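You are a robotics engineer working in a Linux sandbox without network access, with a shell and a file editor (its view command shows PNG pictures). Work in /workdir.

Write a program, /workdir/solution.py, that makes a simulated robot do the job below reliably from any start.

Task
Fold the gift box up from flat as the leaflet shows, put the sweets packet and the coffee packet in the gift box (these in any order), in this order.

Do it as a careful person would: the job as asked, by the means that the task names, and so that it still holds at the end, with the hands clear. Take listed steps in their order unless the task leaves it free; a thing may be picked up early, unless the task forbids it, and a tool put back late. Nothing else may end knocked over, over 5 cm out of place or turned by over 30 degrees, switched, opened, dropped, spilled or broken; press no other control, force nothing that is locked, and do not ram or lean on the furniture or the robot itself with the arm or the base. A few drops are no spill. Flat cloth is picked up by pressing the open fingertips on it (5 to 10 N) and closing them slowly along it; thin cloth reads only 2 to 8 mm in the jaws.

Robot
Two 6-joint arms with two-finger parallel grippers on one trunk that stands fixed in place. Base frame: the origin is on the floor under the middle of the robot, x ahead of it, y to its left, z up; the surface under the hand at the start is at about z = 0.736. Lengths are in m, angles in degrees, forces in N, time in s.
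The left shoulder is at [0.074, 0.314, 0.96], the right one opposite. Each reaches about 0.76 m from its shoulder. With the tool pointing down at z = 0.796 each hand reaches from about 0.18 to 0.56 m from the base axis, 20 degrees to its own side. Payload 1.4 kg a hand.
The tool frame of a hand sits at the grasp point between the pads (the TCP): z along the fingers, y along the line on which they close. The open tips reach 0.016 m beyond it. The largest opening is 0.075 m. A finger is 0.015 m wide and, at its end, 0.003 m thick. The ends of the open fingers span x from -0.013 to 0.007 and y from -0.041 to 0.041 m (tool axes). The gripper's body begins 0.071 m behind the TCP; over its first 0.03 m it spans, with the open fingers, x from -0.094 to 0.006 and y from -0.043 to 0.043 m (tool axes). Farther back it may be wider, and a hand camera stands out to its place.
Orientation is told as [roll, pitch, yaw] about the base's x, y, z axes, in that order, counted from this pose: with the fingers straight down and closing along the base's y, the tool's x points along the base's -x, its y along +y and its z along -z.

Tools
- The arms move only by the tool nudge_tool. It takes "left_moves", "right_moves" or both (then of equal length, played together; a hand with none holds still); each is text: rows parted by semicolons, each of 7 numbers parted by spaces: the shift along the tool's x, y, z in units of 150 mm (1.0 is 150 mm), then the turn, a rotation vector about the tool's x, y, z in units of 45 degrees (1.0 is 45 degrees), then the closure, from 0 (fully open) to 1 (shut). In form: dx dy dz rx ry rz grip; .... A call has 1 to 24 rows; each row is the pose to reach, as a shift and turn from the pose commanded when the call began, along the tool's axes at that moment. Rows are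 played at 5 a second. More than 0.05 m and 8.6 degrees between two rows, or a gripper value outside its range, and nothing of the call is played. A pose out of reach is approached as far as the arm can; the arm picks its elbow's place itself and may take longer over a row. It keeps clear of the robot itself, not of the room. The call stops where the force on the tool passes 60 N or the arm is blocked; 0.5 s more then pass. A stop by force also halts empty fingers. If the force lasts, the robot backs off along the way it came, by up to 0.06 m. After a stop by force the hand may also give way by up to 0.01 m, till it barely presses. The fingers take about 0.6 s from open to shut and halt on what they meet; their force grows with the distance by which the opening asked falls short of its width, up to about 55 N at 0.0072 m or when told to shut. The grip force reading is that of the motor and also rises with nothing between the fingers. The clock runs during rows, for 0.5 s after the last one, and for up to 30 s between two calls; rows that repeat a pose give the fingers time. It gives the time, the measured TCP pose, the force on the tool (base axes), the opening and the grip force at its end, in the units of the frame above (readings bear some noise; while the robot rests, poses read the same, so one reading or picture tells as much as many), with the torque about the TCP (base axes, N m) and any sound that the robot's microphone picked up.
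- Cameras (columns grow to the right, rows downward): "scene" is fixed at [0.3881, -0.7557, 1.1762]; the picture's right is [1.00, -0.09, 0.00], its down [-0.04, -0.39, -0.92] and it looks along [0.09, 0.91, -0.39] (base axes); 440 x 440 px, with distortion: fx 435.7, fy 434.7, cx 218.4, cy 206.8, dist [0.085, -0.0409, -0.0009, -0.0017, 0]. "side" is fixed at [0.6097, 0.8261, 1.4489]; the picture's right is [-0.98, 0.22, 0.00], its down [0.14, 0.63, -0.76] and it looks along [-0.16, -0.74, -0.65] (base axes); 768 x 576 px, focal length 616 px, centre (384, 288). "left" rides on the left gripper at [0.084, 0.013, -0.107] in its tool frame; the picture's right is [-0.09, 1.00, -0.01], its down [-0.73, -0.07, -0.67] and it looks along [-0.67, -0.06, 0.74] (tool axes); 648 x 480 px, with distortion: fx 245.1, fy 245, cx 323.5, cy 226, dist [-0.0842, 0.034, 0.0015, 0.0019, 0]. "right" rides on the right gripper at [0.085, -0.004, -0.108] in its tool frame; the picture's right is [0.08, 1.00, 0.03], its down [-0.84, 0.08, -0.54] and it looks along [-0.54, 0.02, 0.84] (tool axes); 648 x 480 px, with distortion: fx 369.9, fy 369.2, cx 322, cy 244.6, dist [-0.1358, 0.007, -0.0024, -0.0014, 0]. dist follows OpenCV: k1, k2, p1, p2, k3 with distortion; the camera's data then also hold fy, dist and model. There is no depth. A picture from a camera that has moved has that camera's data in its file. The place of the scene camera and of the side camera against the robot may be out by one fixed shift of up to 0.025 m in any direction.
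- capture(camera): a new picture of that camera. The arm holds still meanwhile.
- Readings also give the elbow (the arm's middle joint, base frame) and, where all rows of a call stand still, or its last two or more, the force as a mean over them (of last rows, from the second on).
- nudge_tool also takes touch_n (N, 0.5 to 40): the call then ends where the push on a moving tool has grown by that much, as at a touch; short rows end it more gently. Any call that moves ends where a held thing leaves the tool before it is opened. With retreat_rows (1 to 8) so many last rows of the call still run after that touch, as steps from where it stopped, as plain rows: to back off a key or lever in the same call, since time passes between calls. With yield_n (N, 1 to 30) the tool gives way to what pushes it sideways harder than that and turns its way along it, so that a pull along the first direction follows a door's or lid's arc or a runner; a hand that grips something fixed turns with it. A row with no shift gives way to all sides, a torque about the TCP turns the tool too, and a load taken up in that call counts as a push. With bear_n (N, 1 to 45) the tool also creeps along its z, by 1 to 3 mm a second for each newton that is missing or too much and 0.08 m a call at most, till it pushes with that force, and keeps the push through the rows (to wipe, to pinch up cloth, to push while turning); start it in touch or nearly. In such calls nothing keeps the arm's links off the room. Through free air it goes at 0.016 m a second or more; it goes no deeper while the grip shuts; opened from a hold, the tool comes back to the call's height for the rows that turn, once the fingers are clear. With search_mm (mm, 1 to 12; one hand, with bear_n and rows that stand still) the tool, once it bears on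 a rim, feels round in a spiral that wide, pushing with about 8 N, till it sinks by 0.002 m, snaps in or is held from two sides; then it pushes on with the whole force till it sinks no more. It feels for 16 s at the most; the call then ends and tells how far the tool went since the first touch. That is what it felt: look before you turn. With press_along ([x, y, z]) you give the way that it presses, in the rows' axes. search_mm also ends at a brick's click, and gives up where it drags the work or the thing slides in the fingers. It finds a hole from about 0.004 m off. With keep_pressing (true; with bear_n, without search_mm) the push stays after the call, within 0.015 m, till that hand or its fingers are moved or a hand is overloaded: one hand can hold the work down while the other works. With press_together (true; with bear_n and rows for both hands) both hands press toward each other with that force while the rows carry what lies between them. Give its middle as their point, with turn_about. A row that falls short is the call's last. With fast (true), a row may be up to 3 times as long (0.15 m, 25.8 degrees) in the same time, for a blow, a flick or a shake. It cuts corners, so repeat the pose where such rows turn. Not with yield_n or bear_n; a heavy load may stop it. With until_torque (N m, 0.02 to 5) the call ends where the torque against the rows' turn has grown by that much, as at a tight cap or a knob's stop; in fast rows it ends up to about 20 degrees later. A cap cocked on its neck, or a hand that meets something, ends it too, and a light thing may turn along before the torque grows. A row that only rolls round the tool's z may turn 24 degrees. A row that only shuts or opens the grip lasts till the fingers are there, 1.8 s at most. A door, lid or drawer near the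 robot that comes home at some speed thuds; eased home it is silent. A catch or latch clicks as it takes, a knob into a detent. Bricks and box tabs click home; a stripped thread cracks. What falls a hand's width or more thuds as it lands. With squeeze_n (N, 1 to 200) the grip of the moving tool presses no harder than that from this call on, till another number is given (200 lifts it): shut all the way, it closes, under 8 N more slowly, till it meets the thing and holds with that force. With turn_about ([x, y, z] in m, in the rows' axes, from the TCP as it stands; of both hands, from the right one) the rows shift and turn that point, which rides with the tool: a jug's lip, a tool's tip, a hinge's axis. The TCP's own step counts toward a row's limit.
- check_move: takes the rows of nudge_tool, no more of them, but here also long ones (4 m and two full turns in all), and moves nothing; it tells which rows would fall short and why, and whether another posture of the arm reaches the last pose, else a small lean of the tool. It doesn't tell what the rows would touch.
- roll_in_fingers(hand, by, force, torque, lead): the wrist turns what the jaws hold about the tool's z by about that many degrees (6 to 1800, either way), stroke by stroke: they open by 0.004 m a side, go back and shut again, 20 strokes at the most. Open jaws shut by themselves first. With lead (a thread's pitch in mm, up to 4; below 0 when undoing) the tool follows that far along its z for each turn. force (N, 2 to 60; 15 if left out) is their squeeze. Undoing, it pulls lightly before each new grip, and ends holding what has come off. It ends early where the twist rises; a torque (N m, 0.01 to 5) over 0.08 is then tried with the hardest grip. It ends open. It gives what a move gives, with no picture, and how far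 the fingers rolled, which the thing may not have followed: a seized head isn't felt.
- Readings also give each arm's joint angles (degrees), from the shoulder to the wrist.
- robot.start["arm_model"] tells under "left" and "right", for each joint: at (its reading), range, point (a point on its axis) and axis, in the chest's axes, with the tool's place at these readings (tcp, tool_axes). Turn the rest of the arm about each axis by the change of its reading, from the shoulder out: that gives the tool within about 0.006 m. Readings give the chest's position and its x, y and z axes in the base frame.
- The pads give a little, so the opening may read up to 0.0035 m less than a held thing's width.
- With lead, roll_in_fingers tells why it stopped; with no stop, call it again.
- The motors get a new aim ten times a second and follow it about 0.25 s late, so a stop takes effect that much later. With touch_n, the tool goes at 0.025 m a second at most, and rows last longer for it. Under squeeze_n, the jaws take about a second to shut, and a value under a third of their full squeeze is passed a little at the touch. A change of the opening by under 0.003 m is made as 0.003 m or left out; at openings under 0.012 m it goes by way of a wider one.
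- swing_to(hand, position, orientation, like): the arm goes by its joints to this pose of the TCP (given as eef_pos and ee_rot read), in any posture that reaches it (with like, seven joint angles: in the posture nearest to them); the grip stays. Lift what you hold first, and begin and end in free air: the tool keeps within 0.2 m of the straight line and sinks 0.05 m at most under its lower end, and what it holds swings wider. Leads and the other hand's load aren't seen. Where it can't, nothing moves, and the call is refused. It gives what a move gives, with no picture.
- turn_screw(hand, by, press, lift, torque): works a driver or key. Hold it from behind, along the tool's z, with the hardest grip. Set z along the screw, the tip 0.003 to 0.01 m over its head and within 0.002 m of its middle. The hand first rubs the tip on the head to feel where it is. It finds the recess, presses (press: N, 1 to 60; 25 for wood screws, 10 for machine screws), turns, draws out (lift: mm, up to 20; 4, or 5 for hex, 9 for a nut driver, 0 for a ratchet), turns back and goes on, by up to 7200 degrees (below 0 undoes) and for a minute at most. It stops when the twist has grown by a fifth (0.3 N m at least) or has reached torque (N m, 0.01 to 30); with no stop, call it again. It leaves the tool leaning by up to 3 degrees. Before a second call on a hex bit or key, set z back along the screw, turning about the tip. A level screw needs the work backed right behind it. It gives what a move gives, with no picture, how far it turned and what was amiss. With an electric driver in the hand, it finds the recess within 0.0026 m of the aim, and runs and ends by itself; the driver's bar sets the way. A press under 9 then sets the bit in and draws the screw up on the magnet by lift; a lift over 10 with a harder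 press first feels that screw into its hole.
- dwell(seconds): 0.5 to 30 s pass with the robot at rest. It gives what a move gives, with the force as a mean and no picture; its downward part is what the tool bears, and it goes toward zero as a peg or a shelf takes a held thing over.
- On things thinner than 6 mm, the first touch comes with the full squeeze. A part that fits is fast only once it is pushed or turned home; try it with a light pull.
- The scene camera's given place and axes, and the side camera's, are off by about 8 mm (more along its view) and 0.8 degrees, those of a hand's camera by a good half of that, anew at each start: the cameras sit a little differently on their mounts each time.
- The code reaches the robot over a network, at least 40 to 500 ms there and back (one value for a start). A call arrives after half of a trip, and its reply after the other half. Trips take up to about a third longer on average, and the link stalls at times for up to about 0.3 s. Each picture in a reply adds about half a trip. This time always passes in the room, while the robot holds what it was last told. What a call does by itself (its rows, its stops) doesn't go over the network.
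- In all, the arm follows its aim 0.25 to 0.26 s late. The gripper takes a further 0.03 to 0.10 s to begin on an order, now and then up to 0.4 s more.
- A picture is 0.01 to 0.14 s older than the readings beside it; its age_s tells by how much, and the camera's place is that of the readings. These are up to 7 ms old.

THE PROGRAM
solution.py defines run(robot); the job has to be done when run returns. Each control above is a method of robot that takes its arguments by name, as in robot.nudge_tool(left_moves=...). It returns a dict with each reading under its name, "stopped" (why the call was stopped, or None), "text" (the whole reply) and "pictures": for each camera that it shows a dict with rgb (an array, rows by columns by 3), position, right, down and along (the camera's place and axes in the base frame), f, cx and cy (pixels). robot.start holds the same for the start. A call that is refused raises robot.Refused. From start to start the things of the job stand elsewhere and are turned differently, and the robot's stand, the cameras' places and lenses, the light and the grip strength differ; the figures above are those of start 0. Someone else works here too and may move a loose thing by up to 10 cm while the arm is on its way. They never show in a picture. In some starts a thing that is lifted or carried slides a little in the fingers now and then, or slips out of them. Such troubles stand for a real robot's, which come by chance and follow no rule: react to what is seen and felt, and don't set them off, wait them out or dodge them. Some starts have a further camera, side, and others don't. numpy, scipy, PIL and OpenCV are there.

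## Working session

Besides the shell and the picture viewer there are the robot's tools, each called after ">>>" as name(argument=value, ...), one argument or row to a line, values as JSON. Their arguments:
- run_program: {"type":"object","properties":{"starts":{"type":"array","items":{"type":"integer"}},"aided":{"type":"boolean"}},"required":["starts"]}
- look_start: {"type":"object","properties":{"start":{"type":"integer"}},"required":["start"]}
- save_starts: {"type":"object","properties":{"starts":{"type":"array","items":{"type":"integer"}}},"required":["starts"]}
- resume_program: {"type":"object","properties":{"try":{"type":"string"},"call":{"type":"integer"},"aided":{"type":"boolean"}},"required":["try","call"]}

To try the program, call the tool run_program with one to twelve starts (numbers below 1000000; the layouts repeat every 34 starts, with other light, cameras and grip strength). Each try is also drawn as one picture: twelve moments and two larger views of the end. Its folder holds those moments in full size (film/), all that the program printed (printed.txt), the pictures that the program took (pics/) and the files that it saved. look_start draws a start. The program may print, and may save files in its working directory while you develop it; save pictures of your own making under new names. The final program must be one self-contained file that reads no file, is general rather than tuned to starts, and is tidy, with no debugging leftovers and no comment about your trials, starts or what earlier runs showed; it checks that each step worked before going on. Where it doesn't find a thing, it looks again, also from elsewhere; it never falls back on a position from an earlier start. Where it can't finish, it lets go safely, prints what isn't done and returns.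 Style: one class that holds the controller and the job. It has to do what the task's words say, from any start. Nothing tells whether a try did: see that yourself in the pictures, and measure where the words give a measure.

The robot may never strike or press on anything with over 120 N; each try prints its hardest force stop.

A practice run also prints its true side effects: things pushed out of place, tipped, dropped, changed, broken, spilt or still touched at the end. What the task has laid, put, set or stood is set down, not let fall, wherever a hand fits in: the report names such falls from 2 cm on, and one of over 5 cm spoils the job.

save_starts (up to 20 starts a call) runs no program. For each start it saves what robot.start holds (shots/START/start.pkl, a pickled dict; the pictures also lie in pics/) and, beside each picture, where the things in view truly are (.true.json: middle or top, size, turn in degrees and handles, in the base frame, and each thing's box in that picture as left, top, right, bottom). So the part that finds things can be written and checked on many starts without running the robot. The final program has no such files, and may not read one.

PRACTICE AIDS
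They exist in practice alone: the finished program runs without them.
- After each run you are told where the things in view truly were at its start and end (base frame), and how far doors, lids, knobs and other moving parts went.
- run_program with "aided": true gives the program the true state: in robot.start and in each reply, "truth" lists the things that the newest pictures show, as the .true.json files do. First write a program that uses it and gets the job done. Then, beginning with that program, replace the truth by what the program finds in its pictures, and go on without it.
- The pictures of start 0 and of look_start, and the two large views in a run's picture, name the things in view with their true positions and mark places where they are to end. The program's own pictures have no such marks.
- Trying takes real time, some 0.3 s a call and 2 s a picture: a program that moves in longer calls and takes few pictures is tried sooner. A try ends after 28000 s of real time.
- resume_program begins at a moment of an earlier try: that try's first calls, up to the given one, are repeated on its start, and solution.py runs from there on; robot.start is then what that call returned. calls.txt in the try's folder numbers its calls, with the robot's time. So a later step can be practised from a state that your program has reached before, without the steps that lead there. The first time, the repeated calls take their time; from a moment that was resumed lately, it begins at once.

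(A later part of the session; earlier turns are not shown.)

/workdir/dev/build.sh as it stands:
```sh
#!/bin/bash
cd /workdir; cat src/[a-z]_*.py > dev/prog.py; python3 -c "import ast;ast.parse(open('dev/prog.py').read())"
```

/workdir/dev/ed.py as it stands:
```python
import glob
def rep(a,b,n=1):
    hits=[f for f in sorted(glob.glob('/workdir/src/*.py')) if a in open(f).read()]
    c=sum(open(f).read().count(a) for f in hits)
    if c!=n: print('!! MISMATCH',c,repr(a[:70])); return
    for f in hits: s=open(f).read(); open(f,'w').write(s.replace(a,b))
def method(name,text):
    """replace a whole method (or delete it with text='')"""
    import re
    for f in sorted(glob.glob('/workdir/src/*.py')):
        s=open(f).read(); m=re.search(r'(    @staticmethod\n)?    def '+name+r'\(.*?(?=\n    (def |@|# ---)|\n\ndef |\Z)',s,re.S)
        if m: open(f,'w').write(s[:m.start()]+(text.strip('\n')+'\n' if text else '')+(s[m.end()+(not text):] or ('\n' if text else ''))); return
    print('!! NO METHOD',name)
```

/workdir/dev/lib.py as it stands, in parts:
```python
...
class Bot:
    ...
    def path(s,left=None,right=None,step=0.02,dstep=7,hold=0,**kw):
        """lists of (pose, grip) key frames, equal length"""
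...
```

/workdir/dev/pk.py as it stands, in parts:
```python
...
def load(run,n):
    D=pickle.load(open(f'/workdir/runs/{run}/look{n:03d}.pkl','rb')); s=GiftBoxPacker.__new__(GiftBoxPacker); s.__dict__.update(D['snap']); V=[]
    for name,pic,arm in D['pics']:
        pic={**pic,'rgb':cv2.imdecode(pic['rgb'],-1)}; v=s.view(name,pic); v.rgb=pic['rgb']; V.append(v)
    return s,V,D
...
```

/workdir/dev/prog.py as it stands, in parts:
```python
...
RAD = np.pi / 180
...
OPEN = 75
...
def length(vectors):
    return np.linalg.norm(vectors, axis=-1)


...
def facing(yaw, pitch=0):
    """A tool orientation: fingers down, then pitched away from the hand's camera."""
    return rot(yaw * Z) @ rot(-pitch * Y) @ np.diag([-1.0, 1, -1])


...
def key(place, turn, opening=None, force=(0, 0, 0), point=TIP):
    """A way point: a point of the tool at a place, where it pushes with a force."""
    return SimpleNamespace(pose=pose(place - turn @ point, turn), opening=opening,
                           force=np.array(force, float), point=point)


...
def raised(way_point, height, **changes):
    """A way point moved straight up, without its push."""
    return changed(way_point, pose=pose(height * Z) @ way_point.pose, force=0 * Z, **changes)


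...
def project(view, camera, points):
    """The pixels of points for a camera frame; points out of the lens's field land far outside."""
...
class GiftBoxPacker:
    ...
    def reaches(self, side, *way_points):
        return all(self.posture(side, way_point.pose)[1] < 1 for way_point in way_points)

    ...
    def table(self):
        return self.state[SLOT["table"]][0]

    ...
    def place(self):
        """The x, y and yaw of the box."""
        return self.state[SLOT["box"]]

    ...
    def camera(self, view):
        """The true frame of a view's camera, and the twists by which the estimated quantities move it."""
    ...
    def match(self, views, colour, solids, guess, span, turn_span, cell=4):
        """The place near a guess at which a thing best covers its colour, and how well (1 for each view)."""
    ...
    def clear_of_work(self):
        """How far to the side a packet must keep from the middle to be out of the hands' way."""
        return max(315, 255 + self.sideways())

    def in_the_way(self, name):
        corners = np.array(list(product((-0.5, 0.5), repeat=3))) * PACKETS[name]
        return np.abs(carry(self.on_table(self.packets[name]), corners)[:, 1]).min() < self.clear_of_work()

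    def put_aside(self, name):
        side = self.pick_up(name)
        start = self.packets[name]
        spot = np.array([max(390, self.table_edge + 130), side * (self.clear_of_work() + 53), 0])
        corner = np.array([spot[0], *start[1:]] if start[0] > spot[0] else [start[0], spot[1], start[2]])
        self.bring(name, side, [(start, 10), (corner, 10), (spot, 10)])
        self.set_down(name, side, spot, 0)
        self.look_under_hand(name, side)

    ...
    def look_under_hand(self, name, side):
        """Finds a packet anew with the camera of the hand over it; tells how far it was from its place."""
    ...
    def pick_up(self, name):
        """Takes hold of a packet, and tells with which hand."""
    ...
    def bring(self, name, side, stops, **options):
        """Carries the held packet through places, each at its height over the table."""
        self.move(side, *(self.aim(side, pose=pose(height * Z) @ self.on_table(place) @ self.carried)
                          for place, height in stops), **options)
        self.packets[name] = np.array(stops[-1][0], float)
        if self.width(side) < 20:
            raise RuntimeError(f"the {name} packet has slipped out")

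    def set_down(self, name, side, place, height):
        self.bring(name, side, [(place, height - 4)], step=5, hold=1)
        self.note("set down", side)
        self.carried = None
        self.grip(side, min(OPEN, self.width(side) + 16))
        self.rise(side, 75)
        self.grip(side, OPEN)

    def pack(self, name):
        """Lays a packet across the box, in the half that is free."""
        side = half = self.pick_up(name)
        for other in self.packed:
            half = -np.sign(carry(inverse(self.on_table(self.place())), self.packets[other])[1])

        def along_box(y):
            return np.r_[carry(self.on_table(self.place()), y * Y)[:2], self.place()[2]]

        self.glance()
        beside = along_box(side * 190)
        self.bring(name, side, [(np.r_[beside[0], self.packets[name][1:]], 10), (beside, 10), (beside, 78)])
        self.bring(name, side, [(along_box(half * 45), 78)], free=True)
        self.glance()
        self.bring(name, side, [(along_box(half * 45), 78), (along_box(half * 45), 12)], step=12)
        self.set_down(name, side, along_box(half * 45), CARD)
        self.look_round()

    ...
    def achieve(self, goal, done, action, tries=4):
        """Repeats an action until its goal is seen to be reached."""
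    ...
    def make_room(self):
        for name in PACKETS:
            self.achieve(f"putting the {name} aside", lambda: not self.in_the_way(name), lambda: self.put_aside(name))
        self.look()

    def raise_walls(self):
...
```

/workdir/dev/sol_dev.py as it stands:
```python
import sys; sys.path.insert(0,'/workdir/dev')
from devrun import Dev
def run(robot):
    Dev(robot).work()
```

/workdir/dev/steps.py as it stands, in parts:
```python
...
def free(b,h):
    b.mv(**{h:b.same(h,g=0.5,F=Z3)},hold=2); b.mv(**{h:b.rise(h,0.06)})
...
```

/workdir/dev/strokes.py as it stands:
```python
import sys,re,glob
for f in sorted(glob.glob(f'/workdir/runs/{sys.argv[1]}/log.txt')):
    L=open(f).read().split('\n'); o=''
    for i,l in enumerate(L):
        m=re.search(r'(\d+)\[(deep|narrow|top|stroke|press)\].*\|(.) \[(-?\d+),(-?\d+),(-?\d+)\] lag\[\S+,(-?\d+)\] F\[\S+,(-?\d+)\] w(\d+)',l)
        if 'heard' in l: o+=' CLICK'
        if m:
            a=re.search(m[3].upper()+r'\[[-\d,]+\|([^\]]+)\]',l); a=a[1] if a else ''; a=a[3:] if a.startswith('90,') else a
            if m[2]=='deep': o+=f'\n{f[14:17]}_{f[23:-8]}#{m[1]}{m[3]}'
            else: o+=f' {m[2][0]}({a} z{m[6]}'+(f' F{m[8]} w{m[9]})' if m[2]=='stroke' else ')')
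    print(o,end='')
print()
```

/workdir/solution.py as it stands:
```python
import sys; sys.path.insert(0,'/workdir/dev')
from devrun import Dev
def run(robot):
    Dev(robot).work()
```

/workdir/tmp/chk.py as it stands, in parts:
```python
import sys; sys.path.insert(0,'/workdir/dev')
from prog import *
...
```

```bash
cd /workdir && cp dev/sol_dev.py solution.py; cut -c1-420 runs/064_start9/log.txt | sed -n '1p;4p;8,$p'
```

```text
{'stopped': None, 'text': "left hand would fall short: row 1, 2 (row 1: the arm would meet the robot's body; short by 0.081 m and 4.0 degrees; no clear posture reaches the last pose from here; it does with the tool turned by [0.0, 30.0, 0.0] degrees about the base axes)", 'left hand would fall short': "row 1, 2 (row 1: the arm would meet the robot's body; short by 0.081 m and 4.0 degrees; no clear posture reaches the
{'stopped': None, 'text': "left hand would fall short: row 1, 2 (row 1: the arm would meet the robot's body; short by 0.013 m and 1.0 degrees; no clear posture reaches the last pose from here; it does with the tool turned by [-20.0, 21.0, -7.0] degrees about the base axes)", 'left hand would fall short': "row 1, 2 (row 1: the arm would meet the robot's body; short by 0.013 m and 1.0 degrees; no clear posture reaches 
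{'stopped': None, 'text': 'every row is in reach', 'every row is in reach': '', 'truth': [{'name': 'gift box', 'centre': [0.44, -0.061, 0.736], 'size': [0.216, 0.133, 0.003], 'yaw': 133.0, 'tilt': 0, 'foot_top_z': [0.734, 0.737]}, {'name': 'sweets packet', 'centre': [0.23, 0.28, 0.75], 'size': [0.094, 0.05, 0.031], 'yaw': -165.0, 'tilt': 0, 'foot_top_z': [0.734, 0.765]}, {'name': 'gift box inside', 'top': [0.438, -0.
rel0 p20: 120B! 140B! 160B! 180B 200B 220B 240. 260.
rel0 p10: 120B! 140B 160B 180B 200B 220. 240. 260.
rel0 p0: 120B 140B 160. 180. 200. 220. 240. 260.
rel0 p-10: 120B 140. 160. 180. 200. 220. 240. 260.
rel0 p-20: 120. 140. 160. 180. 200. 220. 240. 260.
rel35 p20: 120B! 140B! 160B! 180B 200B 220. 240. 260.
rel35 p10: 120B! 140B 160B 180B 200. 220. 240. 260.
rel35 p0: 120B 140. 160. 180. 200. 220. 240. 260.
rel35 p-10: 120B 140. 160. 180. 200. 220. 240. 260.
rel35 p-20: 120. 140. 160. 180. 200. 220. 240. 260.
rel70 p20: 120B! 140B! 160. 180. 200. 220. 240. 260.
rel70 p10: 120B! 140B 160. 180. 200. 220. 240. 260.
rel70 p0: 120B 140B 160. 180. 200. 220. 240. 260.
rel70 p-10: 120B 140B 160. 180. 200. 220. 240. 260.
rel70 p-20: 120B 140B 160. 180. 200. 220. 240. 260.
rel-35 p20: 120B! 140B! 160B! 180B 200B 220. 240. 260.
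rel-35 p10: 120B! 140B 160B 180B 200. 220. 240. 260.
rel-35 p0: 120B 140. 160. 180. 200. 220. 240. 260.
rel-35 p-10: 120. 140. 160. 180. 200. 220. 240. 260.
rel-35 p-20: 120. 140. 160. 180. 200. 220. 240. 260.
rel-70 p20: 120B! 140B 160. 180. 200. 220. 240. 260.
rel-70 p10: 120B! 140B 160. 180. 200. 220. 240. 260.
rel-70 p0: 120B 140B 160. 180. 200. 220. 240. 260.
rel-70 p-10: 120B 140B 160. 180. 200. 220. 240. 260.
rel-70 p-20: 120B 140B 160. 180. 200. 220. 240. 260.
```

```bash
cd /workdir && cat > tmp/e.py <<'EOF'
import sys; sys.path.insert(0,'/workdir/dev')
from ed import *
method('put_aside','''
    def put_aside(self, name, side):
        """Sets the held packet down out of the hands' way and within easy reach."""
        start = self.packets[name]
        spot = np.array([max(390, self.table_edge + 130), side * (self.clear_of_work() + 53), 0])
        corner = np.array([spot[0], *start[1:]] if start[0] > spot[0] else [start[0] + 25, spot[1], start[2]])
        self.bring(name, side, [(start, 10), (corner, 10), (spot, 10)])
        self.set_down(name, side, spot, 0)
        self.look_under_hand(name, side)
''')
rep('''            self.achieve(f"putting the {name} aside", lambda: not self.in_the_way(name), lambda: self.put_aside(name))
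''','''            self.achieve(f"putting the {name} aside", lambda: not self.in_the_way(name),
                         lambda: self.put_aside(name, self.pick_up(name)))
''')
method('grasp','''
    def grasp_pitch(self, side, place):
        """Close to the shoulder, the hand has to lean the other way to keep its camera off the arm."""
        return np.interp(length((place - self.arms[side].points[0])[:2]), (130, 270), (-20, 20))

    def grasp(self, side, place):
        """A way point with the jaws astride a packet, if the hand reaches one; turns the place to match."""
        bearing = np.arctan2(*(place - self.arms[side].points[0])[1::-1]) / RAD
        place[2] = (place[2] - bearing + 90) % 180 - 90 + bearing
        for pitch in self.grasp_pitch(side, place) + (0, -10, -20, 10):
            way_point = key(np.r_[place[:2], self.table() + 9], facing(place[2], pitch), OPEN)
            if self.reaches(side, way_point, raised(way_point, 80)):
                return way_point
        return None
''')
rep('''        """Lays a packet across the box, in the half that is free."""
        side = half = self.pick_up(name)
''','''        """Lays a packet across the free half of the box, or aside if the hand leans too far to fit in."""
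        side = half = self.pick_up(name)
        if self.grasp_pitch(side, self.packets[name]) < 12:
            self.put_aside(name, side)
            return
''')
EOF
python3 tmp/e.py && dev/build.sh && cat dev/pp.py | head -20; ls runs/063_start1/pics | tail -30 | tr '\n' ' '
```

```text
"""pp.py COLS RUN:n RUN:n ... montage of pics"""
import sys,cv2,glob,numpy as np
n=int(sys.argv[1]); T=[]
for a in sys.argv[2:]:
    run,k=a.split(':')
    for j in k.split(','):
        f=glob.glob(f'/workdir/runs/{run}/pics/{int(j):03d}_*.png')[0]; im=cv2.resize(cv2.imread(f),(1600//n,1200//n),interpolation=cv2.INTER_AREA); cv2.putText(im,f.split('/')[-1],(4,16),0,0.55,(0,255,255),2); T.append(im)
T+=[T[0]*0]*(-len(T)%n); cv2.imwrite('/workdir/tmp/m.png',np.vstack([np.hstack(T[i:i+n]) for i in range(0,len(T),n)]))
410_scene.json 410_scene.png 411_left.json 411_left.png 412_right.json 412_right.png 416_left.json 416_left.png 425_scene.json 425_scene.png 426_left.json 426_left.png 427_right.json 427_right.png 431_left.json 431_left.png 440_scene.json 440_scene.png 441_left.json 441_left.png 442_right.json 442_right.png 446_left.json 446_left.png 455_scene.json 455_scene.png 456_left.json 456_left.png 457_right.json 457_right.png 
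```

```bash
cd /workdir && ls runs/063_start1/pics/*left.png | tail -14 | xargs -n1 basename | tr '\n' ' '; python3 dev/pp.py 3 063_start1:416,431,425; cat dev/pk.py | head -40
```

```text
375_left.png 380_left.png 385_left.png 390_left.png 399_left.png 404_left.png 407_left.png 411_left.png 416_left.png 426_left.png 431_left.png 441_left.png 446_left.png 456_left.png """pk.py RUN N...: show packet looks"""
import sys,pickle; sys.path.insert(0,'/workdir/dev')
from prog import *
def load(run,n):
    D=pickle.load(open(f'/workdir/runs/{run}/look{n:03d}.pkl','rb')); s=GiftBoxPacker.__new__(GiftBoxPacker); s.__dict__.update(D['snap']); V=[]
    for name,pic,arm in D['pics']:
        pic={**pic,'rgb':cv2.imdecode(pic['rgb'],-1)}; v=s.view(name,pic); v.rgb=pic['rgb']; V.append(v)
    return s,V,D
if __name__=='__main__':
    T=[]
    for a in sys.argv[1:]:
        run,n=a.split(':'); s,V,D=load(run,int(n)); name,args=D['args']; p,sc=s.locate_packet(name,V,*args); print(a,name,p.round(),round(sc/len(V),2))
        for v in V:
            im=v.rgb.copy(); m=np.uint8(v.colours[name]>0.5); im[cv2.morphologyEx(m,cv2.MORPH_GRADIENT,disc(1))>0]=(255,255,0); T.append(cv2.resize(im,(432,320)))
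    T+=[T[0]*0]*(-len(T)%3); cv2.imwrite('/workdir/tmp/m.png',np.vstack([np.hstack(T[i:i+3]) for i in range(0,len(T),3)])[...,::-1])
```

```bash
cd /workdir && python3 dev/pk.py 063_start1:40 063_start1:46 063_start1:57
```

```text
063_start1:40 sweets [221. 398.  22.] 0.47
063_start1:46 sweets [222. 396.  22.] 0.32
063_start1:57 sweets [222. 398.  22.] 0.37
```

View /workdir/tmp/m.png

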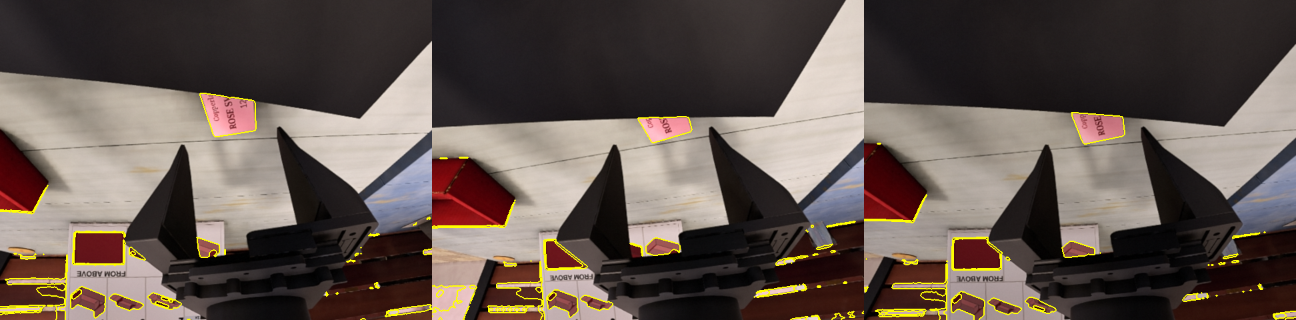

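```bash
cd /workdir && cat > tmp/t.py <<'EOF'
import sys; sys.path.insert(0,'/workdir/dev')
from pk import *
from scipy.optimize import least_squares
obs=[]
for n,px in((40,(360,118)),(46,(775-432,116)),(57,(1226-864,126))):
    s,V,D=load('063_start1',n); v=V[0]; obs.append((v,s.camera(v)[0],np.array(px)*1.5)); print(s.camera(v)[0][:3,3].round(),s.table())
r=least_squares(lambda p:np.concatenate([project(v,c,p)-px for v,c,px in obs]),[170,450,800]); print(r.x,r.fun.round(1))
s,V,D=load('063_start9',2)
v=V[0]; c=s.camera(v)[0]; print(c[:3,3]); 
for px in((157-120,128),(157-120,150)):
    pass
im=cv2.resize(v.rgb[...,::-1],None,fx=2,fy=2); 
for p in (r.x,r.x*[1,0,1],[r.x[0],r.x[1],s.table()]):
    cv2.circle(im,np.int32(project(v,c,np.array(p))*2).tolist(),4,(0,255,255),1)
cv2.imwrite('tmp/m.png',im[400:])
EOF
python3 tmp/t.py
```

```text
[121. 358. 921.] 739.7642121367082
[110. 377. 920.] 739.7987882986914
[115. 361. 919.] 739.7648905553099
[158.7103659  436.30458221 862.09347111] [ 1.2  0.6  0.1  0.  -1.4 -0.6]
[  42.14607043  778.27143925 1160.20932885]
```

```bash
cd /workdir && cat > tmp/e.py <<'EOF'
import sys; sys.path.insert(0,'/workdir/dev')
from ed import *
method('grasp_pitch','''
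    @staticmethod
    def grasp_pitch(place):
        """Close to the robot's stand, the hand has to lean the other way to keep its camera clear of it."""
        return np.interp(place[0], (215, 345), (-20, 20))
''')
rep('self.grasp_pitch(side, place) + (0,','self.grasp_pitch(place) + (0,')
rep('self.grasp_pitch(side, self.packets[name]) < 12','self.grasp_pitch(self.packets[name]) < 10')
EOF
python3 tmp/e.py && dev/build.sh && cat solution.py
```

```text
import sys; sys.path.insert(0,'/workdir/dev')
from devrun import Dev
def run(robot):
    Dev(robot).work()
```

>>> run_program(
  starts=[35,43,14,15,16,18],
  aided=true,
)

```text
start 35: the program ran to its end; ended at 630 s after 396 calls; force stops 0; side effects: none; picture: runs/065_start35/film.png
truly, at the start (base frame, m): gift box middle [0.428, 0.153, 0.742], turned -74.0 degrees; sweets packet middle [0.223, 0.39, 0.757], turned -158.0 degrees; gift box inside top [0.431, 0.155, 0.744], turned -74.0 degrees; coffee packet middle [0.407, -0.134, 0.759], turned -11.0 degrees; gift box left front ear middle [0.299, 0.256, 0.742], turned to 0.0 degrees (shut 90.0, open 0.0); gift box left outer wall middle [0.389, 0.285, 0.742], turned to 0.0 degrees (shut 90.0, open 0.0); gift box left wall top middle [0.38, 0.316, 0.742], turned to 0.0 degrees (shut 90.0, open 0.0); gift box right front ear middle [0.375, -0.002, 0.742], turned to 0.0 degrees (shut 90.0, open 0.0); gift box left inner wall middle [0.371, 0.347, 0.742], turned to 0.0 degrees (shut 90.0, open 0.0); gift box front wall middle [0.336, 0.127, 0.742], turned to 0.0 degrees (shut 90.0, open 0.0); gift box left back ear middle [0.48, 0.309, 0.742], turned to 0.0 degrees (shut 90.0, open 0.0); gift box right outer wall middle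 [0.466, 0.021, 0.742], turned to 0.0 degrees (shut 90.0, open 0.0); gift box right wall top middle [0.475, -0.01, 0.742], turned to 0.0 degrees (shut 90.0, open 0.0); gift box right inner wall middle [0.484, -0.04, 0.742], turned to 0.0 degrees (shut 90.0, open 0.0); gift box back wall middle [0.519, 0.18, 0.742], turned to 0.0 degrees (shut 90.0, open 0.0); gift box right back ear middle [0.556, 0.051, 0.742], turned to 0.0 degrees (shut 90.0, open 0.0)
truly, at the end (base frame, m): gift box middle [0.387, -0.002, 0.742], turned -90.0 degrees; sweets packet middle [0.382, 0.043, 0.76], turned 180.0 degrees; gift box inside top [0.391, -0.002, 0.744], turned -90.0 degrees; coffee packet middle [0.384, -0.046, 0.762], turned -2.0 degrees; gift box left wall top middle [0.387, 0.104, 0.8], turned to 91.0 degrees (shut 90.0, open 0.0); gift box right wall top middle [0.386, -0.107, 0.8], turned to 93.9 degrees (shut 90.0, open 0.0); gift box left outer wall middle [0.387, 0.107, 0.772], turned to 89.5 degrees (shut 90.0, open 0.0); gift box right outer wall middle [0.386, -0.11, 0.772], turned to 89.5 degrees (shut 90.0, open 0.0); gift box left inner wall middle [0.387, 0.1, 0.772], turned to 88.3 degrees (shut 90.0, open 0.0); gift box right inner wall middle [0.386, -0.103, 0.771], turned to 85.3 degrees (shut 90.0, open 0.0); gift box left back ear middle [0.424, 0.103, 0.77], turned to 89.6 degrees (shut 90.0, open 0.0); gift box left front ear middle [0.35, 0.104, 0.77], turned to 89.6 degrees (shut 90.0, open 0.0); gift box right back ear middle [0.423, -0.107, 0.77], turned to 89.6 degrees (shut 90.0, open 0.0); gift box right front ear middle [0.349, -0.107, 0.77], turned to 89.6 degrees (shut 90.0, open 0.0); gift box front wall middle [0.32, -0.001, 0.771],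 turned to 89.4 degrees (shut 90.0, open 0.0); gift box back wall middle [0.453, -0.002, 0.771], turned to 89.2 degrees (shut 90.0, open 0.0)
truly, parts that move: gift box left front ear turns from 90 (shut) to 0 (open) degrees: 0 at the start, -29.2 to 146.7 on the way, 89.6 at the end; gift box left outer wall turns from 90 (shut) to 0 (open) degrees: 0 at the start, 0 to 90.4 on the way, 89.5 at the end; gift box left wall top turns from 90 (shut) to 0 (open) degrees: 0 at the start, 0 to 98.8 on the way, 91 at the end; gift box right front ear turns from 90 (shut) to 0 (open) degrees: 0 at the start, -29.2 to 149.1 on the way, 89.6 at the end; gift box left inner wall turns from 90 (shut) to 0 (open) degrees: 0 at the start, 0 to 106.4 on the way, 88.3 at the end; gift box front wall turns from 90 (shut) to 0 (open) degrees: 0 at the start, 0 to 149.4 on the way, 89.4 at the end; gift box left back ear turns from 90 (shut) to 0 (open) degrees: 0 at the start, 0 to 160.7 on the way, 89.6 at the end; gift box right outer wall turns from 90 (shut) to 0 (open) degrees: 0 at the start, -0.1 to 90.2 on the way, 89.5 at the end

start 43: the program ran to its end; ended at 754 s after 391 calls; force stops 0; side effects: none; picture: runs/065_start43/film.png
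truly, at the start (base frame, m): gift box middle [0.44, -0.061, 0.736], turned 133.0 degrees; sweets packet middle [0.23, 0.28, 0.75], turned -165.0 degrees; gift box inside top [0.438, -0.063, 0.737], turned 133.0 degrees; coffee packet middle [0.448, -0.308, 0.751], turned 111.0 degrees; gift box back wall middle [0.37, -0.126, 0.736], turned to 0.0 degrees (shut 90.0, open 0.0); gift box right inner wall middle [0.303, 0.087, 0.736], turned to 0.0 degrees (shut 90.0, open 0.0); gift box right wall top middle [0.325, 0.064, 0.736], turned to 0.0 degrees (shut 90.0, open 0.0); gift box left back ear middle [0.463, -0.223, 0.736], turned to 0.0 degrees (shut 90.0, open 0.0); gift box right outer wall middle [0.347, 0.04, 0.736], turned to 0.0 degrees (shut 90.0, open 0.0); gift box right front ear middle [0.418, 0.102, 0.736], turned to 0.0 degrees (shut 90.0, open 0.0); gift box right back ear middle [0.28, -0.026, 0.736], turned to 0.0 degrees (shut 90.0, open 0.0); gift box left outer wall middle [0.534, -0.161, 0.736], turned to 0.0 degrees (shut 90.0, open 0.0); gift box left wall top middle [0.556, -0.185, 0.736], turned to 0.0 degrees (shut 90.0, open 0.0); gift box left inner wall middle [0.578, -0.208, 0.736], turned to 0.0 degrees (shut 90.0, open 0.0); gift box front wall middle [0.511, 0.005, 0.736], turned to 0.0 degrees (shut 90.0, open 0.0); gift box left front ear middle [0.601, -0.095, 0.736], turned to 0.0 degrees (shut 90.0, open 0.0)
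truly, at the end (base frame, m): gift box middle [0.373, 0.001, 0.736], turned 90.0 degrees; sweets packet middle [0.368, 0.047, 0.753], turned 180.0 degrees; gift box inside top [0.369, 0.001, 0.737], turned 90.0 degrees; coffee packet middle [0.372, -0.046, 0.754], turned -179.0 degrees; gift box left wall top middle [0.372, -0.104, 0.794], turned to 89.0 degrees (shut 90.0, open 0.0); gift box right wall top middle [0.373, 0.106, 0.794], turned to 94.8 degrees (shut 90.0, open 0.0); gift box left outer wall middle [0.372, -0.108, 0.765], turned to 89.5 degrees (shut 90.0, open 0.0); gift box left inner wall middle [0.372, -0.1, 0.765], turned to 90.3 degrees (shut 90.0, open 0.0); gift box right outer wall middle [0.373, 0.11, 0.765], turned to 89.5 degrees (shut 90.0, open 0.0); gift box left front ear middle [0.409, -0.104, 0.764], turned to 89.6 degrees (shut 90.0, open 0.0); gift box left back ear middle [0.335, -0.104, 0.764], turned to 89.6 degrees (shut 90.0, open 0.0); gift box right inner wall middle [0.373, 0.102, 0.765], turned to 84.5 degrees (shut 90.0, open 0.0); gift box right front ear middle [0.41, 0.106, 0.764], turned to 89.6 degrees (shut 90.0, open 0.0); gift box right back ear middle [0.336, 0.106, 0.764], turned to 89.6 degrees (shut 90.0, open 0.0); gift box front wall middle [0.44, 0.001, 0.765], turned to 89.2 degrees (shut 90.0, open 0.0); gift box back wall middle [0.306, 0.001, 0.765], turned to 89.5 degrees (shut 90.0, open 0.0)
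truly, parts that move: gift box back wall turns from 90 (shut) to 0 (open) degrees: 0 at the start, 0 to 147.2 on the way, 89.5 at the end; gift box right inner wall turns from 90 (shut) to 0 (open) degrees: 0 at the start, 0 to 104 on the way, 84.5 at the end; gift box right wall top turns from 90 (shut) to 0 (open) degrees: 0 at the start, 0 to 98.4 on the way, 94.8 at the end; gift box left back ear turns from 90 (shut) to 0 (open) degrees: 0 at the start, -23.7 to 152.1 on the way, 89.6 at the end; gift box right outer wall turns from 90 (shut) to 0 (open) degrees: 0 at the start, 0 to 90.4 on the way, 89.5 at the end; gift box right front ear turns from 90 (shut) to 0 (open) degrees: 0 at the start, 0 to 159.4 on the way, 89.6 at the end; gift box right back ear turns from 90 (shut) to 0 (open) degrees: 0 at the start, -23.7 to 145 on the way, 89.6 at the end; gift box left outer wall turns from 90 (shut) to 0 (open) degrees: 0 at the start, -0.1 to 89.8 on the way, 89.5 at the end

start 14: the program ran to its end; ended at 808 s after 435 calls; force stops 0; side effects: none; picture: runs/065_start14/film.png
truly, at the start (base frame, m): gift box middle [0.437, 0.045, 0.75], turned -106.0 degrees; sweets packet middle [0.256, 0.36, 0.763], turned -143.0 degrees; gift box inside top [0.441, 0.044, 0.752], turned -106.0 degrees; coffee packet middle [0.495, -0.343, 0.766], turned -29.0 degrees; gift box left front ear middle [0.383, 0.201, 0.75], turned to 0.0 degrees (shut 90.0, open 0.0); gift box right front ear middle [0.31, -0.059, 0.75], turned to 0.0 degrees (shut 90.0, open 0.0); gift box right inner wall middle [0.383, -0.149, 0.75], turned to 0.0 degrees (shut 90.0, open 0.0); gift box right wall top middle [0.391, -0.118, 0.75], turned to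 0.0 degrees (shut 90.0, open 0.0); gift box right outer wall middle [0.4, -0.087, 0.75], turned to 0.0 degrees (shut 90.0, open 0.0); gift box front wall middle [0.345, 0.071, 0.75], turned to 0.0 degrees (shut 90.0, open 0.0); gift box left outer wall middle [0.474, 0.178, 0.75], turned to 0.0 degrees (shut 90.0, open 0.0); gift box left wall top middle [0.483, 0.209, 0.75], turned to 0.0 degrees (shut 90.0, open 0.0); gift box left inner wall middle [0.492, 0.24, 0.75], turned to 0.0 degrees (shut 90.0, open 0.0); gift box right back ear middle [0.492, -0.11, 0.75], turned to 0.0 degrees (shut 90.0, open 0.0); gift box left back ear middle [0.564, 0.15, 0.75], turned to 0.0 degrees (shut 90.0, open 0.0); gift box back wall middle [0.529, 0.02, 0.75], turned to 0.0 degrees (shut 90.0, open 0.0)
truly, at the end (base frame, m): gift box middle [0.395, 0.001, 0.75], turned -91.0 degrees; sweets packet middle [0.392, 0.046, 0.766], turned 178.0 degrees; gift box inside top [0.399, 0.001, 0.752], turned -91.0 degrees; coffee packet middle [0.402, -0.042, 0.769], turned 0.0 degrees; gift box left wall top middle [0.398, 0.107, 0.808], turned to 92.4 degrees (shut 90.0, open 0.0); gift box right wall top middle [0.393, -0.104, 0.808], turned to 93.7 degrees (shut 90.0, open 0.0); gift box left outer wall middle [0.398, 0.11, 0.78], turned to 89.5 degrees (shut 90.0, open 0.0); gift box right outer wall middle [0.393, -0.107, 0.78], turned to 89.5 degrees (shut 90.0, open 0.0); gift box left inner wall middle [0.398, 0.103, 0.779], turned to 86.8 degrees (shut 90.0, open 0.0); gift box right inner wall middle [0.393, -0.1, 0.779], turned to 85.6 degrees (shut 90.0, open 0.0); gift box left front ear middle [0.361, 0.107, 0.778], turned to 89.6 degrees (shut 90.0, open 0.0);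 gift box right front ear middle [0.356, -0.103, 0.778], turned to 89.6 degrees (shut 90.0, open 0.0); gift box right back ear middle [0.43, -0.105, 0.778], turned to 89.6 degrees (shut 90.0, open 0.0); gift box left back ear middle [0.435, 0.106, 0.778], turned to 89.6 degrees (shut 90.0, open 0.0); gift box front wall middle [0.329, 0.003, 0.779], turned to 89.4 degrees (shut 90.0, open 0.0); gift box back wall middle [0.462, 0.0, 0.779], turned to 89.3 degrees (shut 90.0, open 0.0)
truly, parts that move: gift box left front ear turns from 90 (shut) to 0 (open) degrees: 0 at the start, -22.7 to 149.3 on the way, 89.6 at the end; gift box right front ear turns from 90 (shut) to 0 (open) degrees: 0 at the start, -22.7 to 143.8 on the way, 89.6 at the end; gift box right inner wall turns from 90 (shut) to 0 (open) degrees: 0 at the start, 0 to 105.6 on the way, 85.6 at the end; gift box right wall top turns from 90 (shut) to 0 (open) degrees: 0 at the start, 0 to 98.9 on the way, 93.7 at the end; gift box right outer wall turns from 90 (shut) to 0 (open) degrees: 0 at the start, 0 to 89.8 on the way, 89.5 at the end; gift box front wall turns from 90 (shut) to 0 (open) degrees: 0 at the start, 0 to 147.2 on the way, 89.4 at the end; gift box left outer wall turns from 90 (shut) to 0 (open) degrees: 0 at the start, 0 to 90.4 on the way, 89.5 at the end; gift box left wall top turns from 90 (shut) to 0 (open) degrees: 0 at the start, 0 to 99.6 on the way, 92.4 at the end

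start 15: the program ran to its end; ended at 594 s after 370 calls; force stops 0; side effects: none; picture: runs/065_start15/film.png
truly, at the start (base frame, m): gift box middle [0.338, -0.063, 0.747], turned 111.0 degrees; sweets packet middle [0.514, 0.316, 0.76], turned -108.0 degrees; gift box inside top [0.334, -0.065, 0.748], turned 111.0 degrees; coffee packet middle [0.379, -0.345, 0.761], turned -175.0 degrees; gift box right wall top middle [0.278, 0.095, 0.747], turned to 0.0 degrees (shut 90.0, open 0.0); gift box right outer wall middle [0.289, 0.065, 0.747], turned to 0.0 degrees (shut 90.0, open 0.0); gift box right inner wall middle [0.266, 0.125, 0.747], turned to 0.0 degrees (shut 90.0, open 0.0); gift box right front ear middle [0.378, 0.096, 0.747], turned to 0.0 degrees (shut 90.0, open 0.0); gift box right back ear middle [0.202, 0.029, 0.747], turned to 0.0 degrees (shut 90.0, open 0.0); gift box front wall middle [0.427, -0.029, 0.747], turned to 0.0 degrees (shut 90.0, open 0.0); gift box back wall middle [0.248, -0.097, 0.747], turned to 0.0 degrees (shut 90.0, open 0.0); gift box left outer wall middle [0.387, -0.192, 0.747], turned to 0.0 degrees (shut 90.0, open 0.0); gift box left front ear middle [0.474, -0.156, 0.747], turned to 0.0 degrees (shut 90.0, open 0.0); gift box left back ear middle [0.298, -0.223, 0.747], turned to 0.0 degrees (shut 90.0, open 0.0); gift box left inner wall middle [0.409, -0.252, 0.747], turned to 0.0 degrees (shut 90.0, open 0.0); gift box left wall top middle [0.398, -0.222, 0.747], turned to 0.0 degrees (shut 90.0, open 0.0)
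truly, at the end (base frame, m): gift box middle [0.387, 0.001, 0.747], turned 90.0 degrees; sweets packet middle [0.386, 0.046, 0.763], turned 179.0 degrees; gift box inside top [0.383, 0.001, 0.748], turned 90.0 degrees; coffee packet middle [0.39, -0.045, 0.764], turned -180.0 degrees; gift box left wall top middle [0.387, -0.104, 0.804], turned to 93.7 degrees (shut 90.0, open 0.0); gift box right wall top middle [0.386, 0.106, 0.805], turned to 92.0 degrees (shut 90.0, open 0.0); gift box left outer wall middle [0.387, -0.107, 0.776], turned to 89.5 degrees (shut 90.0, open 0.0); gift box right outer wall middle [0.386, 0.11, 0.776], turned to 89.5 degrees (shut 90.0, open 0.0); gift box left inner wall middle [0.387, -0.1, 0.776], turned to 85.6 degrees (shut 90.0, open 0.0); gift box left back ear middle [0.35, -0.104, 0.775], turned to 89.6 degrees (shut 90.0, open 0.0); gift box left front ear middle [0.424, -0.104, 0.775], turned to 89.6 degrees (shut 90.0, open 0.0); gift box right inner wall middle [0.386, 0.103, 0.776], turned to 87.3 degrees (shut 90.0, open 0.0); gift box right front ear middle [0.424, 0.106, 0.775], turned to 89.6 degrees (shut 90.0, open 0.0); gift box right back ear middle [0.349, 0.106, 0.775], turned to 89.6 degrees (shut 90.0, open 0.0); gift box back wall middle [0.32, 0.001, 0.776], turned to 89.4 degrees (shut 90.0, open 0.0); gift box front wall middle [0.454, 0.001, 0.776], turned to 89.2 degrees (shut 90.0, open 0.0)
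truly, parts that move: gift box right wall top turns from 90 (shut) to 0 (open) degrees: 0 at the start, -0.1 to 99.6 on the way, 92 at the end; gift box right outer wall turns from 90 (shut) to 0 (open) degrees: 0 at the start, 0 to 90.4 on the way, 89.5 at the end; gift box right inner wall turns from 90 (shut) to 0 (open) degrees: 0 at the start, 0 to 104.6 on the way, 87.3 at the end; gift box right front ear turns from 90 (shut) to 0 (open) degrees: 0 at the start, 0 to 156 on the way, 89.6 at the end; gift box right back ear turns from 90 (shut) to 0 (open) degrees: 0 at the start, -25.4 to 148.2 on the way, 89.6 at the end; gift box front wall turns from 90 (shut) to 0 (open) degrees: 0 at the start, 0 to 112.2 on the way, 89.2 at the end; gift box back wall turns from 90 (shut) to 0 (open) degrees: 0 at the start, 0 to 147.9 on the way, 89.4 at the end; gift box left outer wall turns from 90 (shut) to 0 (open) degrees: 0 at the start, 0 to 90.4 on the way, 89.5 at the end

start 16: the program ran to its end; ended at 748 s after 437 calls; force stops 0; side effects: none; picture: runs/065_start16/film.png
truly, at the start (base frame, m): gift box middle [0.425, -0.129, 0.738], turned -72.0 degrees; sweets packet middle [0.455, 0.266, 0.752], turned -27.0 degrees; gift box inside top [0.428, -0.128, 0.739], turned -72.0 degrees; coffee packet middle [0.431, -0.465, 0.754], turned 40.0 degrees; gift box right front ear middle [0.378, -0.286, 0.738], turned to 0.0 degrees (shut 90.0, open 0.0); gift box right inner wall middle [0.488, -0.32, 0.738], turned to 0.0 degrees (shut 90.0, open 0.0); gift box right wall top middle [0.478, -0.29, 0.738], turned to 0.0 degrees (shut 90.0, open 0.0); gift box left inner wall middle [0.361, 0.062, 0.738], turned to 0.0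 degrees (shut 90.0, open 0.0); gift box right outer wall middle [0.468, -0.259, 0.738], turned to 0.0 degrees (shut 90.0, open 0.0)
truly, at the end (base frame, m): gift box middle [0.375, -0.005, 0.737], turned -92.0 degrees; sweets packet middle [0.382, 0.038, 0.754], turned -2.0 degrees; gift box inside top [0.379, -0.005, 0.739], turned -92.0 degrees; coffee packet middle [0.371, -0.05, 0.756], turned -3.0 degrees; gift box right wall top middle [0.371, -0.11, 0.795], turned to 90.6 degrees (shut 90.0, open 0.0); gift box left wall top middle [0.379, 0.1, 0.795], turned to 92.1 degrees (shut 90.0, open 0.0); gift box right outer wall middle [0.371, -0.114, 0.767], turned to 89.5 degrees (shut 90.0, open 0.0); gift box left outer wall middle [0.379, 0.103, 0.767], turned to 89.5 degrees (shut 90.0, open 0.0); gift box right inner wall middle [0.371, -0.107, 0.767], turned to 88.7 degrees (shut 90.0, open 0.0); gift box left inner wall middle [0.379, 0.096, 0.767], turned to 87.2 degrees (shut 90.0, open 0.0); gift box right back ear middle [0.408, -0.112, 0.766], turned to 89.6 degrees (shut 90.0, open 0.0); gift box left back ear middle [0.416, 0.098, 0.766], turned to 89.6 degrees (shut 90.0, open 0.0); gift box left front ear middle [0.342, 0.101, 0.766], turned to 89.6 degrees (shut 90.0, open 0.0); gift box right front ear middle [0.334, -0.109, 0.766], turned to 89.6 degrees (shut 90.0, open 0.0); gift box back wall middle [0.442, -0.008, 0.767], turned to 89.2 degrees (shut 90.0, open 0.0); gift box front wall middle [0.308, -0.003, 0.767], turned to 89.5 degrees (shut 90.0, open 0.0)
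truly, parts that move: gift box right front ear turns from 90 (shut) to 0 (open) degrees: 0 at the start, -26 to 152 on the way, 89.6 at the end; gift box right inner wall turns from 90 (shut) to 0 (open) degrees: 0 at the start, 0 to 109.7 on the way, 88.7 at the end; gift box right wall top turns from 90 (shut) to 0 (open) degrees: 0 at the start, 0 to 98.5 on the way, 90.6 at the end; gift box left inner wall turns from 90 (shut) to 0 (open) degrees: 0 at the start, 0 to 109.8 on the way, 87.2 at the end; gift box right outer wall turns from 90 (shut) to 0 (open) degrees: 0 at the start, 0 to 90.4 on the way, 89.5 at the end; gift box left wall top turns from 90 (shut) to 0 (open) degrees: 0 at the start, 0 to 99.5 on the way, 92.1 at the end; gift box left outer wall turns from 90 (shut) to 0 (open) degrees: 0 at the start, 0 to 90.4 on the way, 89.5 at the end; gift box left front ear turns from 90 (shut) to 0 (open) degrees: 0 at the start, -26 to 143.9 on the way, 89.6 at the end

start 18: the program ran to its end; ended at 604 s after 414 calls; force stops 0; side effects: none; picture: runs/065_start18/film.png
truly, at the start (base frame, m): gift box middle [0.383, -0.232, 0.746], turned -107.0 degrees; sweets packet middle [0.373, 0.129, 0.759], turned 161.0 degrees; gift box inside top [0.387, -0.234, 0.747], turned -107.0 degrees; coffee packet middle [0.458, -0.465, 0.761], turned -147.0 degrees; gift box left front ear middle [0.333, -0.076, 0.746], turned to 0.0 degrees (shut 90.0, open 0.0); gift box left inner wall middle [0.442, -0.039, 0.746], turned to 0.0 degrees (shut 90.0, open 0.0); gift box left wall top middle [0.433, -0.07, 0.746], turned to 0.0 degrees (shut 90.0, open 0.0); gift box left outer wall middle [0.424, -0.101, 0.746], turned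 to 0.0 degrees (shut 90.0, open 0.0); gift box front wall middle [0.292, -0.204, 0.746], turned to 0.0 degrees (shut 90.0, open 0.0); gift box right inner wall middle [0.325, -0.425, 0.746], turned to 0.0 degrees (shut 90.0, open 0.0); gift box left back ear middle [0.513, -0.131, 0.746], turned to 0.0 degrees (shut 90.0, open 0.0); gift box right wall top middle [0.334, -0.395, 0.746], turned to 0.0 degrees (shut 90.0, open 0.0); gift box right front ear middle [0.254, -0.334, 0.746], turned to 0.0 degrees (shut 90.0, open 0.0); gift box right outer wall middle [0.343, -0.364, 0.746], turned to 0.0 degrees (shut 90.0, open 0.0); gift box back wall middle [0.475, -0.26, 0.746], turned to 0.0 degrees (shut 90.0, open 0.0); gift box right back ear middle [0.434, -0.389, 0.746], turned to 0.0 degrees (shut 90.0, open 0.0)
truly, at the end (base frame, m): gift box middle [0.388, -0.008, 0.746], turned -92.0 degrees; sweets packet middle [0.388, 0.038, 0.762], turned 178.0 degrees; gift box inside top [0.392, -0.008, 0.747], turned -92.0 degrees; coffee packet middle [0.382, -0.054, 0.764], turned 180.0 degrees; gift box left wall top middle [0.391, 0.097, 0.803], turned to 92.9 degrees (shut 90.0, open 0.0); gift box right wall top middle [0.384, -0.113, 0.803], turned to 93.0 degrees (shut 90.0, open 0.0); gift box left outer wall middle [0.392, 0.1, 0.775], turned to 89.5 degrees (shut 90.0, open 0.0); gift box right outer wall middle [0.384, -0.117, 0.775], turned to 89.5 degrees (shut 90.0, open 0.0); gift box left inner wall middle [0.391, 0.093, 0.775], turned to 86.4 degrees (shut 90.0, open 0.0); gift box left front ear middle [0.354, 0.098, 0.774], turned to 89.6 degrees (shut 90.0, open 0.0); gift box left back ear middle [0.429, 0.096, 0.774], turned to 89.6 degrees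 (shut 90.0, open 0.0); gift box right inner wall middle [0.384, -0.11, 0.775], turned to 86.3 degrees (shut 90.0, open 0.0); gift box right front ear middle [0.347, -0.112, 0.774], turned to 89.6 degrees (shut 90.0, open 0.0); gift box right back ear middle [0.421, -0.115, 0.774], turned to 89.6 degrees (shut 90.0, open 0.0); gift box front wall middle [0.321, -0.006, 0.775], turned to 89.4 degrees (shut 90.0, open 0.0); gift box back wall middle [0.455, -0.011, 0.775], turned to 89.1 degrees (shut 90.0, open 0.0)
truly, parts that move: gift box left front ear turns from 90 (shut) to 0 (open) degrees: 0 at the start, -29.1 to 143.2 on the way, 89.6 at the end; gift box left inner wall turns from 90 (shut) to 0 (open) degrees: 0 at the start, 0 to 105.2 on the way, 86.4 at the end; gift box left wall top turns from 90 (shut) to 0 (open) degrees: 0 at the start, 0 to 99.4 on the way, 92.9 at the end; gift box left outer wall turns from 90 (shut) to 0 (open) degrees: 0 at the start, 0 to 90.4 on the way, 89.5 at the end; gift box front wall turns from 90 (shut) to 0 (open) degrees: 0 at the start, 0 to 149 on the way, 89.4 at the end; gift box right inner wall turns from 90 (shut) to 0 (open) degrees: 0 at the start, 0 to 109.4 on the way, 86.3 at the end; gift box left back ear turns from 90 (shut) to 0 (open) degrees: 0 at the start, 0 to 167.5 on the way, 89.6 at the end; gift box right wall top turns from 90 (shut) to 0 (open) degrees: 0 at the start, 0 to 97.5 on the way, 93 at the end
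```

```bash
cd /workdir && python3 dev/sum.py 065; python3 dev/strokes.py '065*' | cut -c1-420 | sed -E 's/ t\([^)]*\)//g'
```

```text
14: edge 316 puttsa:0 puttca:4 raislw:8 10 15 22 27 creanw:34 foldfle:47 foldnle:49 foldnre:52 foldfre:55 lockre:58 rollreo:59 <heard: click, click> lockle:71 rollleo:72 <heard: click, click> packp:85 91 DONE time 805 real 1140 cpu 37 qmin 0.83
15: edge 210 puttsa:0 raislw:4 9 16 21 creanw:28 foldfle:39 foldnle:41 foldnre:44 foldfre:47 lockre:50 rollreo:51 <heard: click, click> lockle:65 rollleo:66 <heard: click, click> packp:79 85 DONE time 594 real 888 cpu 28 qmin 0.80
16: edge 261 puttsa:0 raislw:4 9 16 21 creanw:28 foldfle:38 foldnle:40 foldnre:43 foldfre:46 lockre:49 rollreo:50 <heard: click, click> lockle:64 rollleo:65 <heard: click, click> packp:82 {the sweets packet is not in the jaws} 87 93 DONE time 746 real 1070 cpu 39 qmin 0.75
18: edge 328 puttsa:0 raislw:4 9 16 21 creanw:28 foldfle:39 foldnle:41 foldnre:44 foldfre:47 lockre:50 rollreo:51 <heard: click, click> lockle:69 rollleo:70 <heard: click, click> packp:83 89 DONE time 604 real 935 cpu 37 qmin 0.88
35: edge 318 puttca:0 raislw:4 9 16 21 creanw:28 foldfle:41 foldnle:43 foldnre:46 foldfre:49 lockre:52 rollreo:53 <heard: click, click> lockle:67 rollleo:68 <heard: click, click> packp:83 87 93 DONE time 629 real 925 cpu 30 qmin 0.81
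43: edge 290 puttsa:0 puttca:4 raislw:8 13 20 25 creanw:32 foldfle:42 foldnle:44 foldnre:47 foldfre:50 lockre:53 rollreo:54 <heard: click, click> lockle:66 rollleo:67 <heard: click, click> packp:80 86 DONE time 752 real 1034 cpu 29 qmin 0.77

065_14#65r n(71,105 z14) CLICK s(80,100 z12 F6 w10) p(88,91 z59) p(95,86 z58)
065_14#79l n(71,105 z13) CLICK s(80,100 z11 F5 w10) p(88,92 z59) p(94,87 z57)
065_15#57r n(70,109 z15) s(76,103 z9 F2 w13) CLICK s(82,98 z6 F3 w9) p(92,88 z59) p(95,86 z58)
065_15#73l n(71,104 z17) CLICK s(82,98 z8 F4 w10) p(86,93 z59) p(92,87 z58)
065_16#56r n(70,107 z14) s(70,110 z7 F4 w9) CLICK s(82,98 z7 F4 w10) p(90,90 z61) p(92,89 z61)
065_16#72l n(70,107 z13) s(70,110 z9 F5 w9) s(73,107 z18 F8 w9) CLICK s(82,98 z7 F3 w13) p(83,96 z58) p(93,87 z57)
065_18#57r n(71,104 z11) s(70,107 z32 F15 w10) s(71,109 z17 F8 w9) s(78,102 z24 F11 w10) CLICK s(82,98 z7 F4 w10) p(89,91 z60) p(94,86 z59)
065_18#77l n(71,105 z14) CLICK s(80,100 z11 F5 w10) p(90,89 z56) p(94,87 z56)
065_35#59r n(71,105 z13) s(78,103 z13 F7 w8) CLICK s(81,98 z6 F3 w10) p(85,94 z59) p(94,85 z58)
065_35#75l n(70,106 z13) s(75,106 z14 F8 w8) CLICK s(82,98 z9 F3 w10) p(82,98 z58) p(91,88 z58)
065_43#60r n(70,108 z12) CLICK s(80,100 z6 F4 w10) p(89,91 z61) p(90,90 z61)
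065_43#74l n(72,103 z13) CLICK s(81,100 z8 F2 w11) p(93,86 z59) p(95,84 z56)
```

```bash
cd /workdir; python3 dev/sum.py 065 16 82 90; python3 dev/sum.py 063 1 69 76
```

```text
== 82 packing the packets
under40 sweets [394,368,-3] 0.75 err[-6,11,-2]
  83[lowered] m[0,0,0] W[89,89] L[90,90|90,92,87] R[90,90|90,91,89] |l [6,372,20] lag[-4,-2,-1] F[0,1,4] w75
  84[gripped] m[0,0,0] |l [2,370,9] lag[1,0,0] F[1,0,2] w0
PRINT Setback with packing the packets: the sweets packet is not in the jaws
look41 q0.88 [379,-2,-2] W[89,88] L[89,89|88,83,96] R[89,89|87,82,96] err[4,3,0] z-1 TRUE W[89,89] L[90,90|90,92,87] R[90,90|90,91,89]
  85[inbox sweets -0.49 -55 86] m[0,0,0] |l [-6,109,0] lag[2,1,0] F[-7,2,-2] w75
  86[inbox coffee -0.45 61 82] m[0,0,0] |l [-6,109,0] lag[2,1,0] F[-7,2,-2] w75
find43 sweets [474,312,-9] [0.37, -0.08] err[-4,4,-7]
find45 coffee [439,-464,45] [-0.04, 0.44] err[8,1,5]
== 87 packing the packets
under46 sweets [474,318,-3] 0.76 err[-4,10,-1]
  88[lowered] m[0,0,0] |l [88,322,22] lag[-4,1,-3] F[1,-1,3] w75
  89[gripped] m[0,0,0] |l [84,322,10] lag[0,1,-1] F[-1,-1,4] w53
look47 q0.84 [380,-3,-2] W[89,88] L[89,89|88,83,96] R[89,89|87,82,96] err[5,2,0] z-1 TRUE W[89,89] L[90,90|90,92,87] R[90,90|90,91,89]
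look48 q0.75 [379,-2,-2] W[89,88] L[89,89|88,83,96] R[89,89|86,82,96] err[4,3,0] z0 TRUE W[89,89] L[90,90|90,92,87] R[90,90|90,91,89]
  90[set down] m[0,0,0] W[90,89] |l [3,42,15] lag[-3,3,-7] F[-3,-1,8] w53
look49 q0.87 [379,-1,-2] W[89,88] L[89,89|88,82,96] R[89,89|86,82,96] err[4,4,0] z0 TRUE W[90,89] L[90,90|90,92,87] R[90,90|90,91,89]
== 69 rolling the left end over
look32 q0.94 [389,-1,0] W[88,87] L[78,96] R[89,89|89,83,96] err[-4,-5,0] z-1 TRUE W[88,88] L[83,95|1,0,0] R[90,90|90,87,92]
look33 q0.96 [389,2,0] W[87,87] L[80,93] R[89,89|89,83,96] err[-4,-2,0] z-1 TRUE W[88,88] L[83,95|1,0,0] R[90,90|90,87,92]
  70[pinched] m[4,0,0] W[88,88] L[83,95] R[90,90|90,87,92] |r [71,-57,36] lag[-3,-3,-2] F[9,3,1] w2
look34 q0.82 [394,-27,1] W[87,87] L[80,93] R[89,89|88,83,96] err[-2,-2,-1] z-1 TRUE W[88,89] L[83,95] R[90,90|90,87,92]
  71[lift] m[-3,-32,-2] tilt2 W[88,89] L[83,95|1,0,0] |l [20,205,24] lag[2,0,4] F[6,3,-4] w0
  72[swung] m[2,-5,-1] tilt1 |l [26,154,84] lag[-1,1,4] F[7,1,-3] w0
  73[back] m[2,-5,-1] tilt1 |l [21,157,19] lag[1,3,-2] F[0,0,3] w0
  74[upright] m[2,-7,-1] tilt1 L[83,96|1,0,0] |l [19,96,47] lag[3,9,-3] F[0,0,-4] w0
  75[rolled] m[2,-2,-2] tilt1 L[83,95|1,0,0] |l [-4,82,31] lag[-5,-11,4] F[1,0,3] w45
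  76[deep] m[2,-5,-2] tilt1 |l [-8,110,12] lag[0,1,2] F[1,0,3] w36
```

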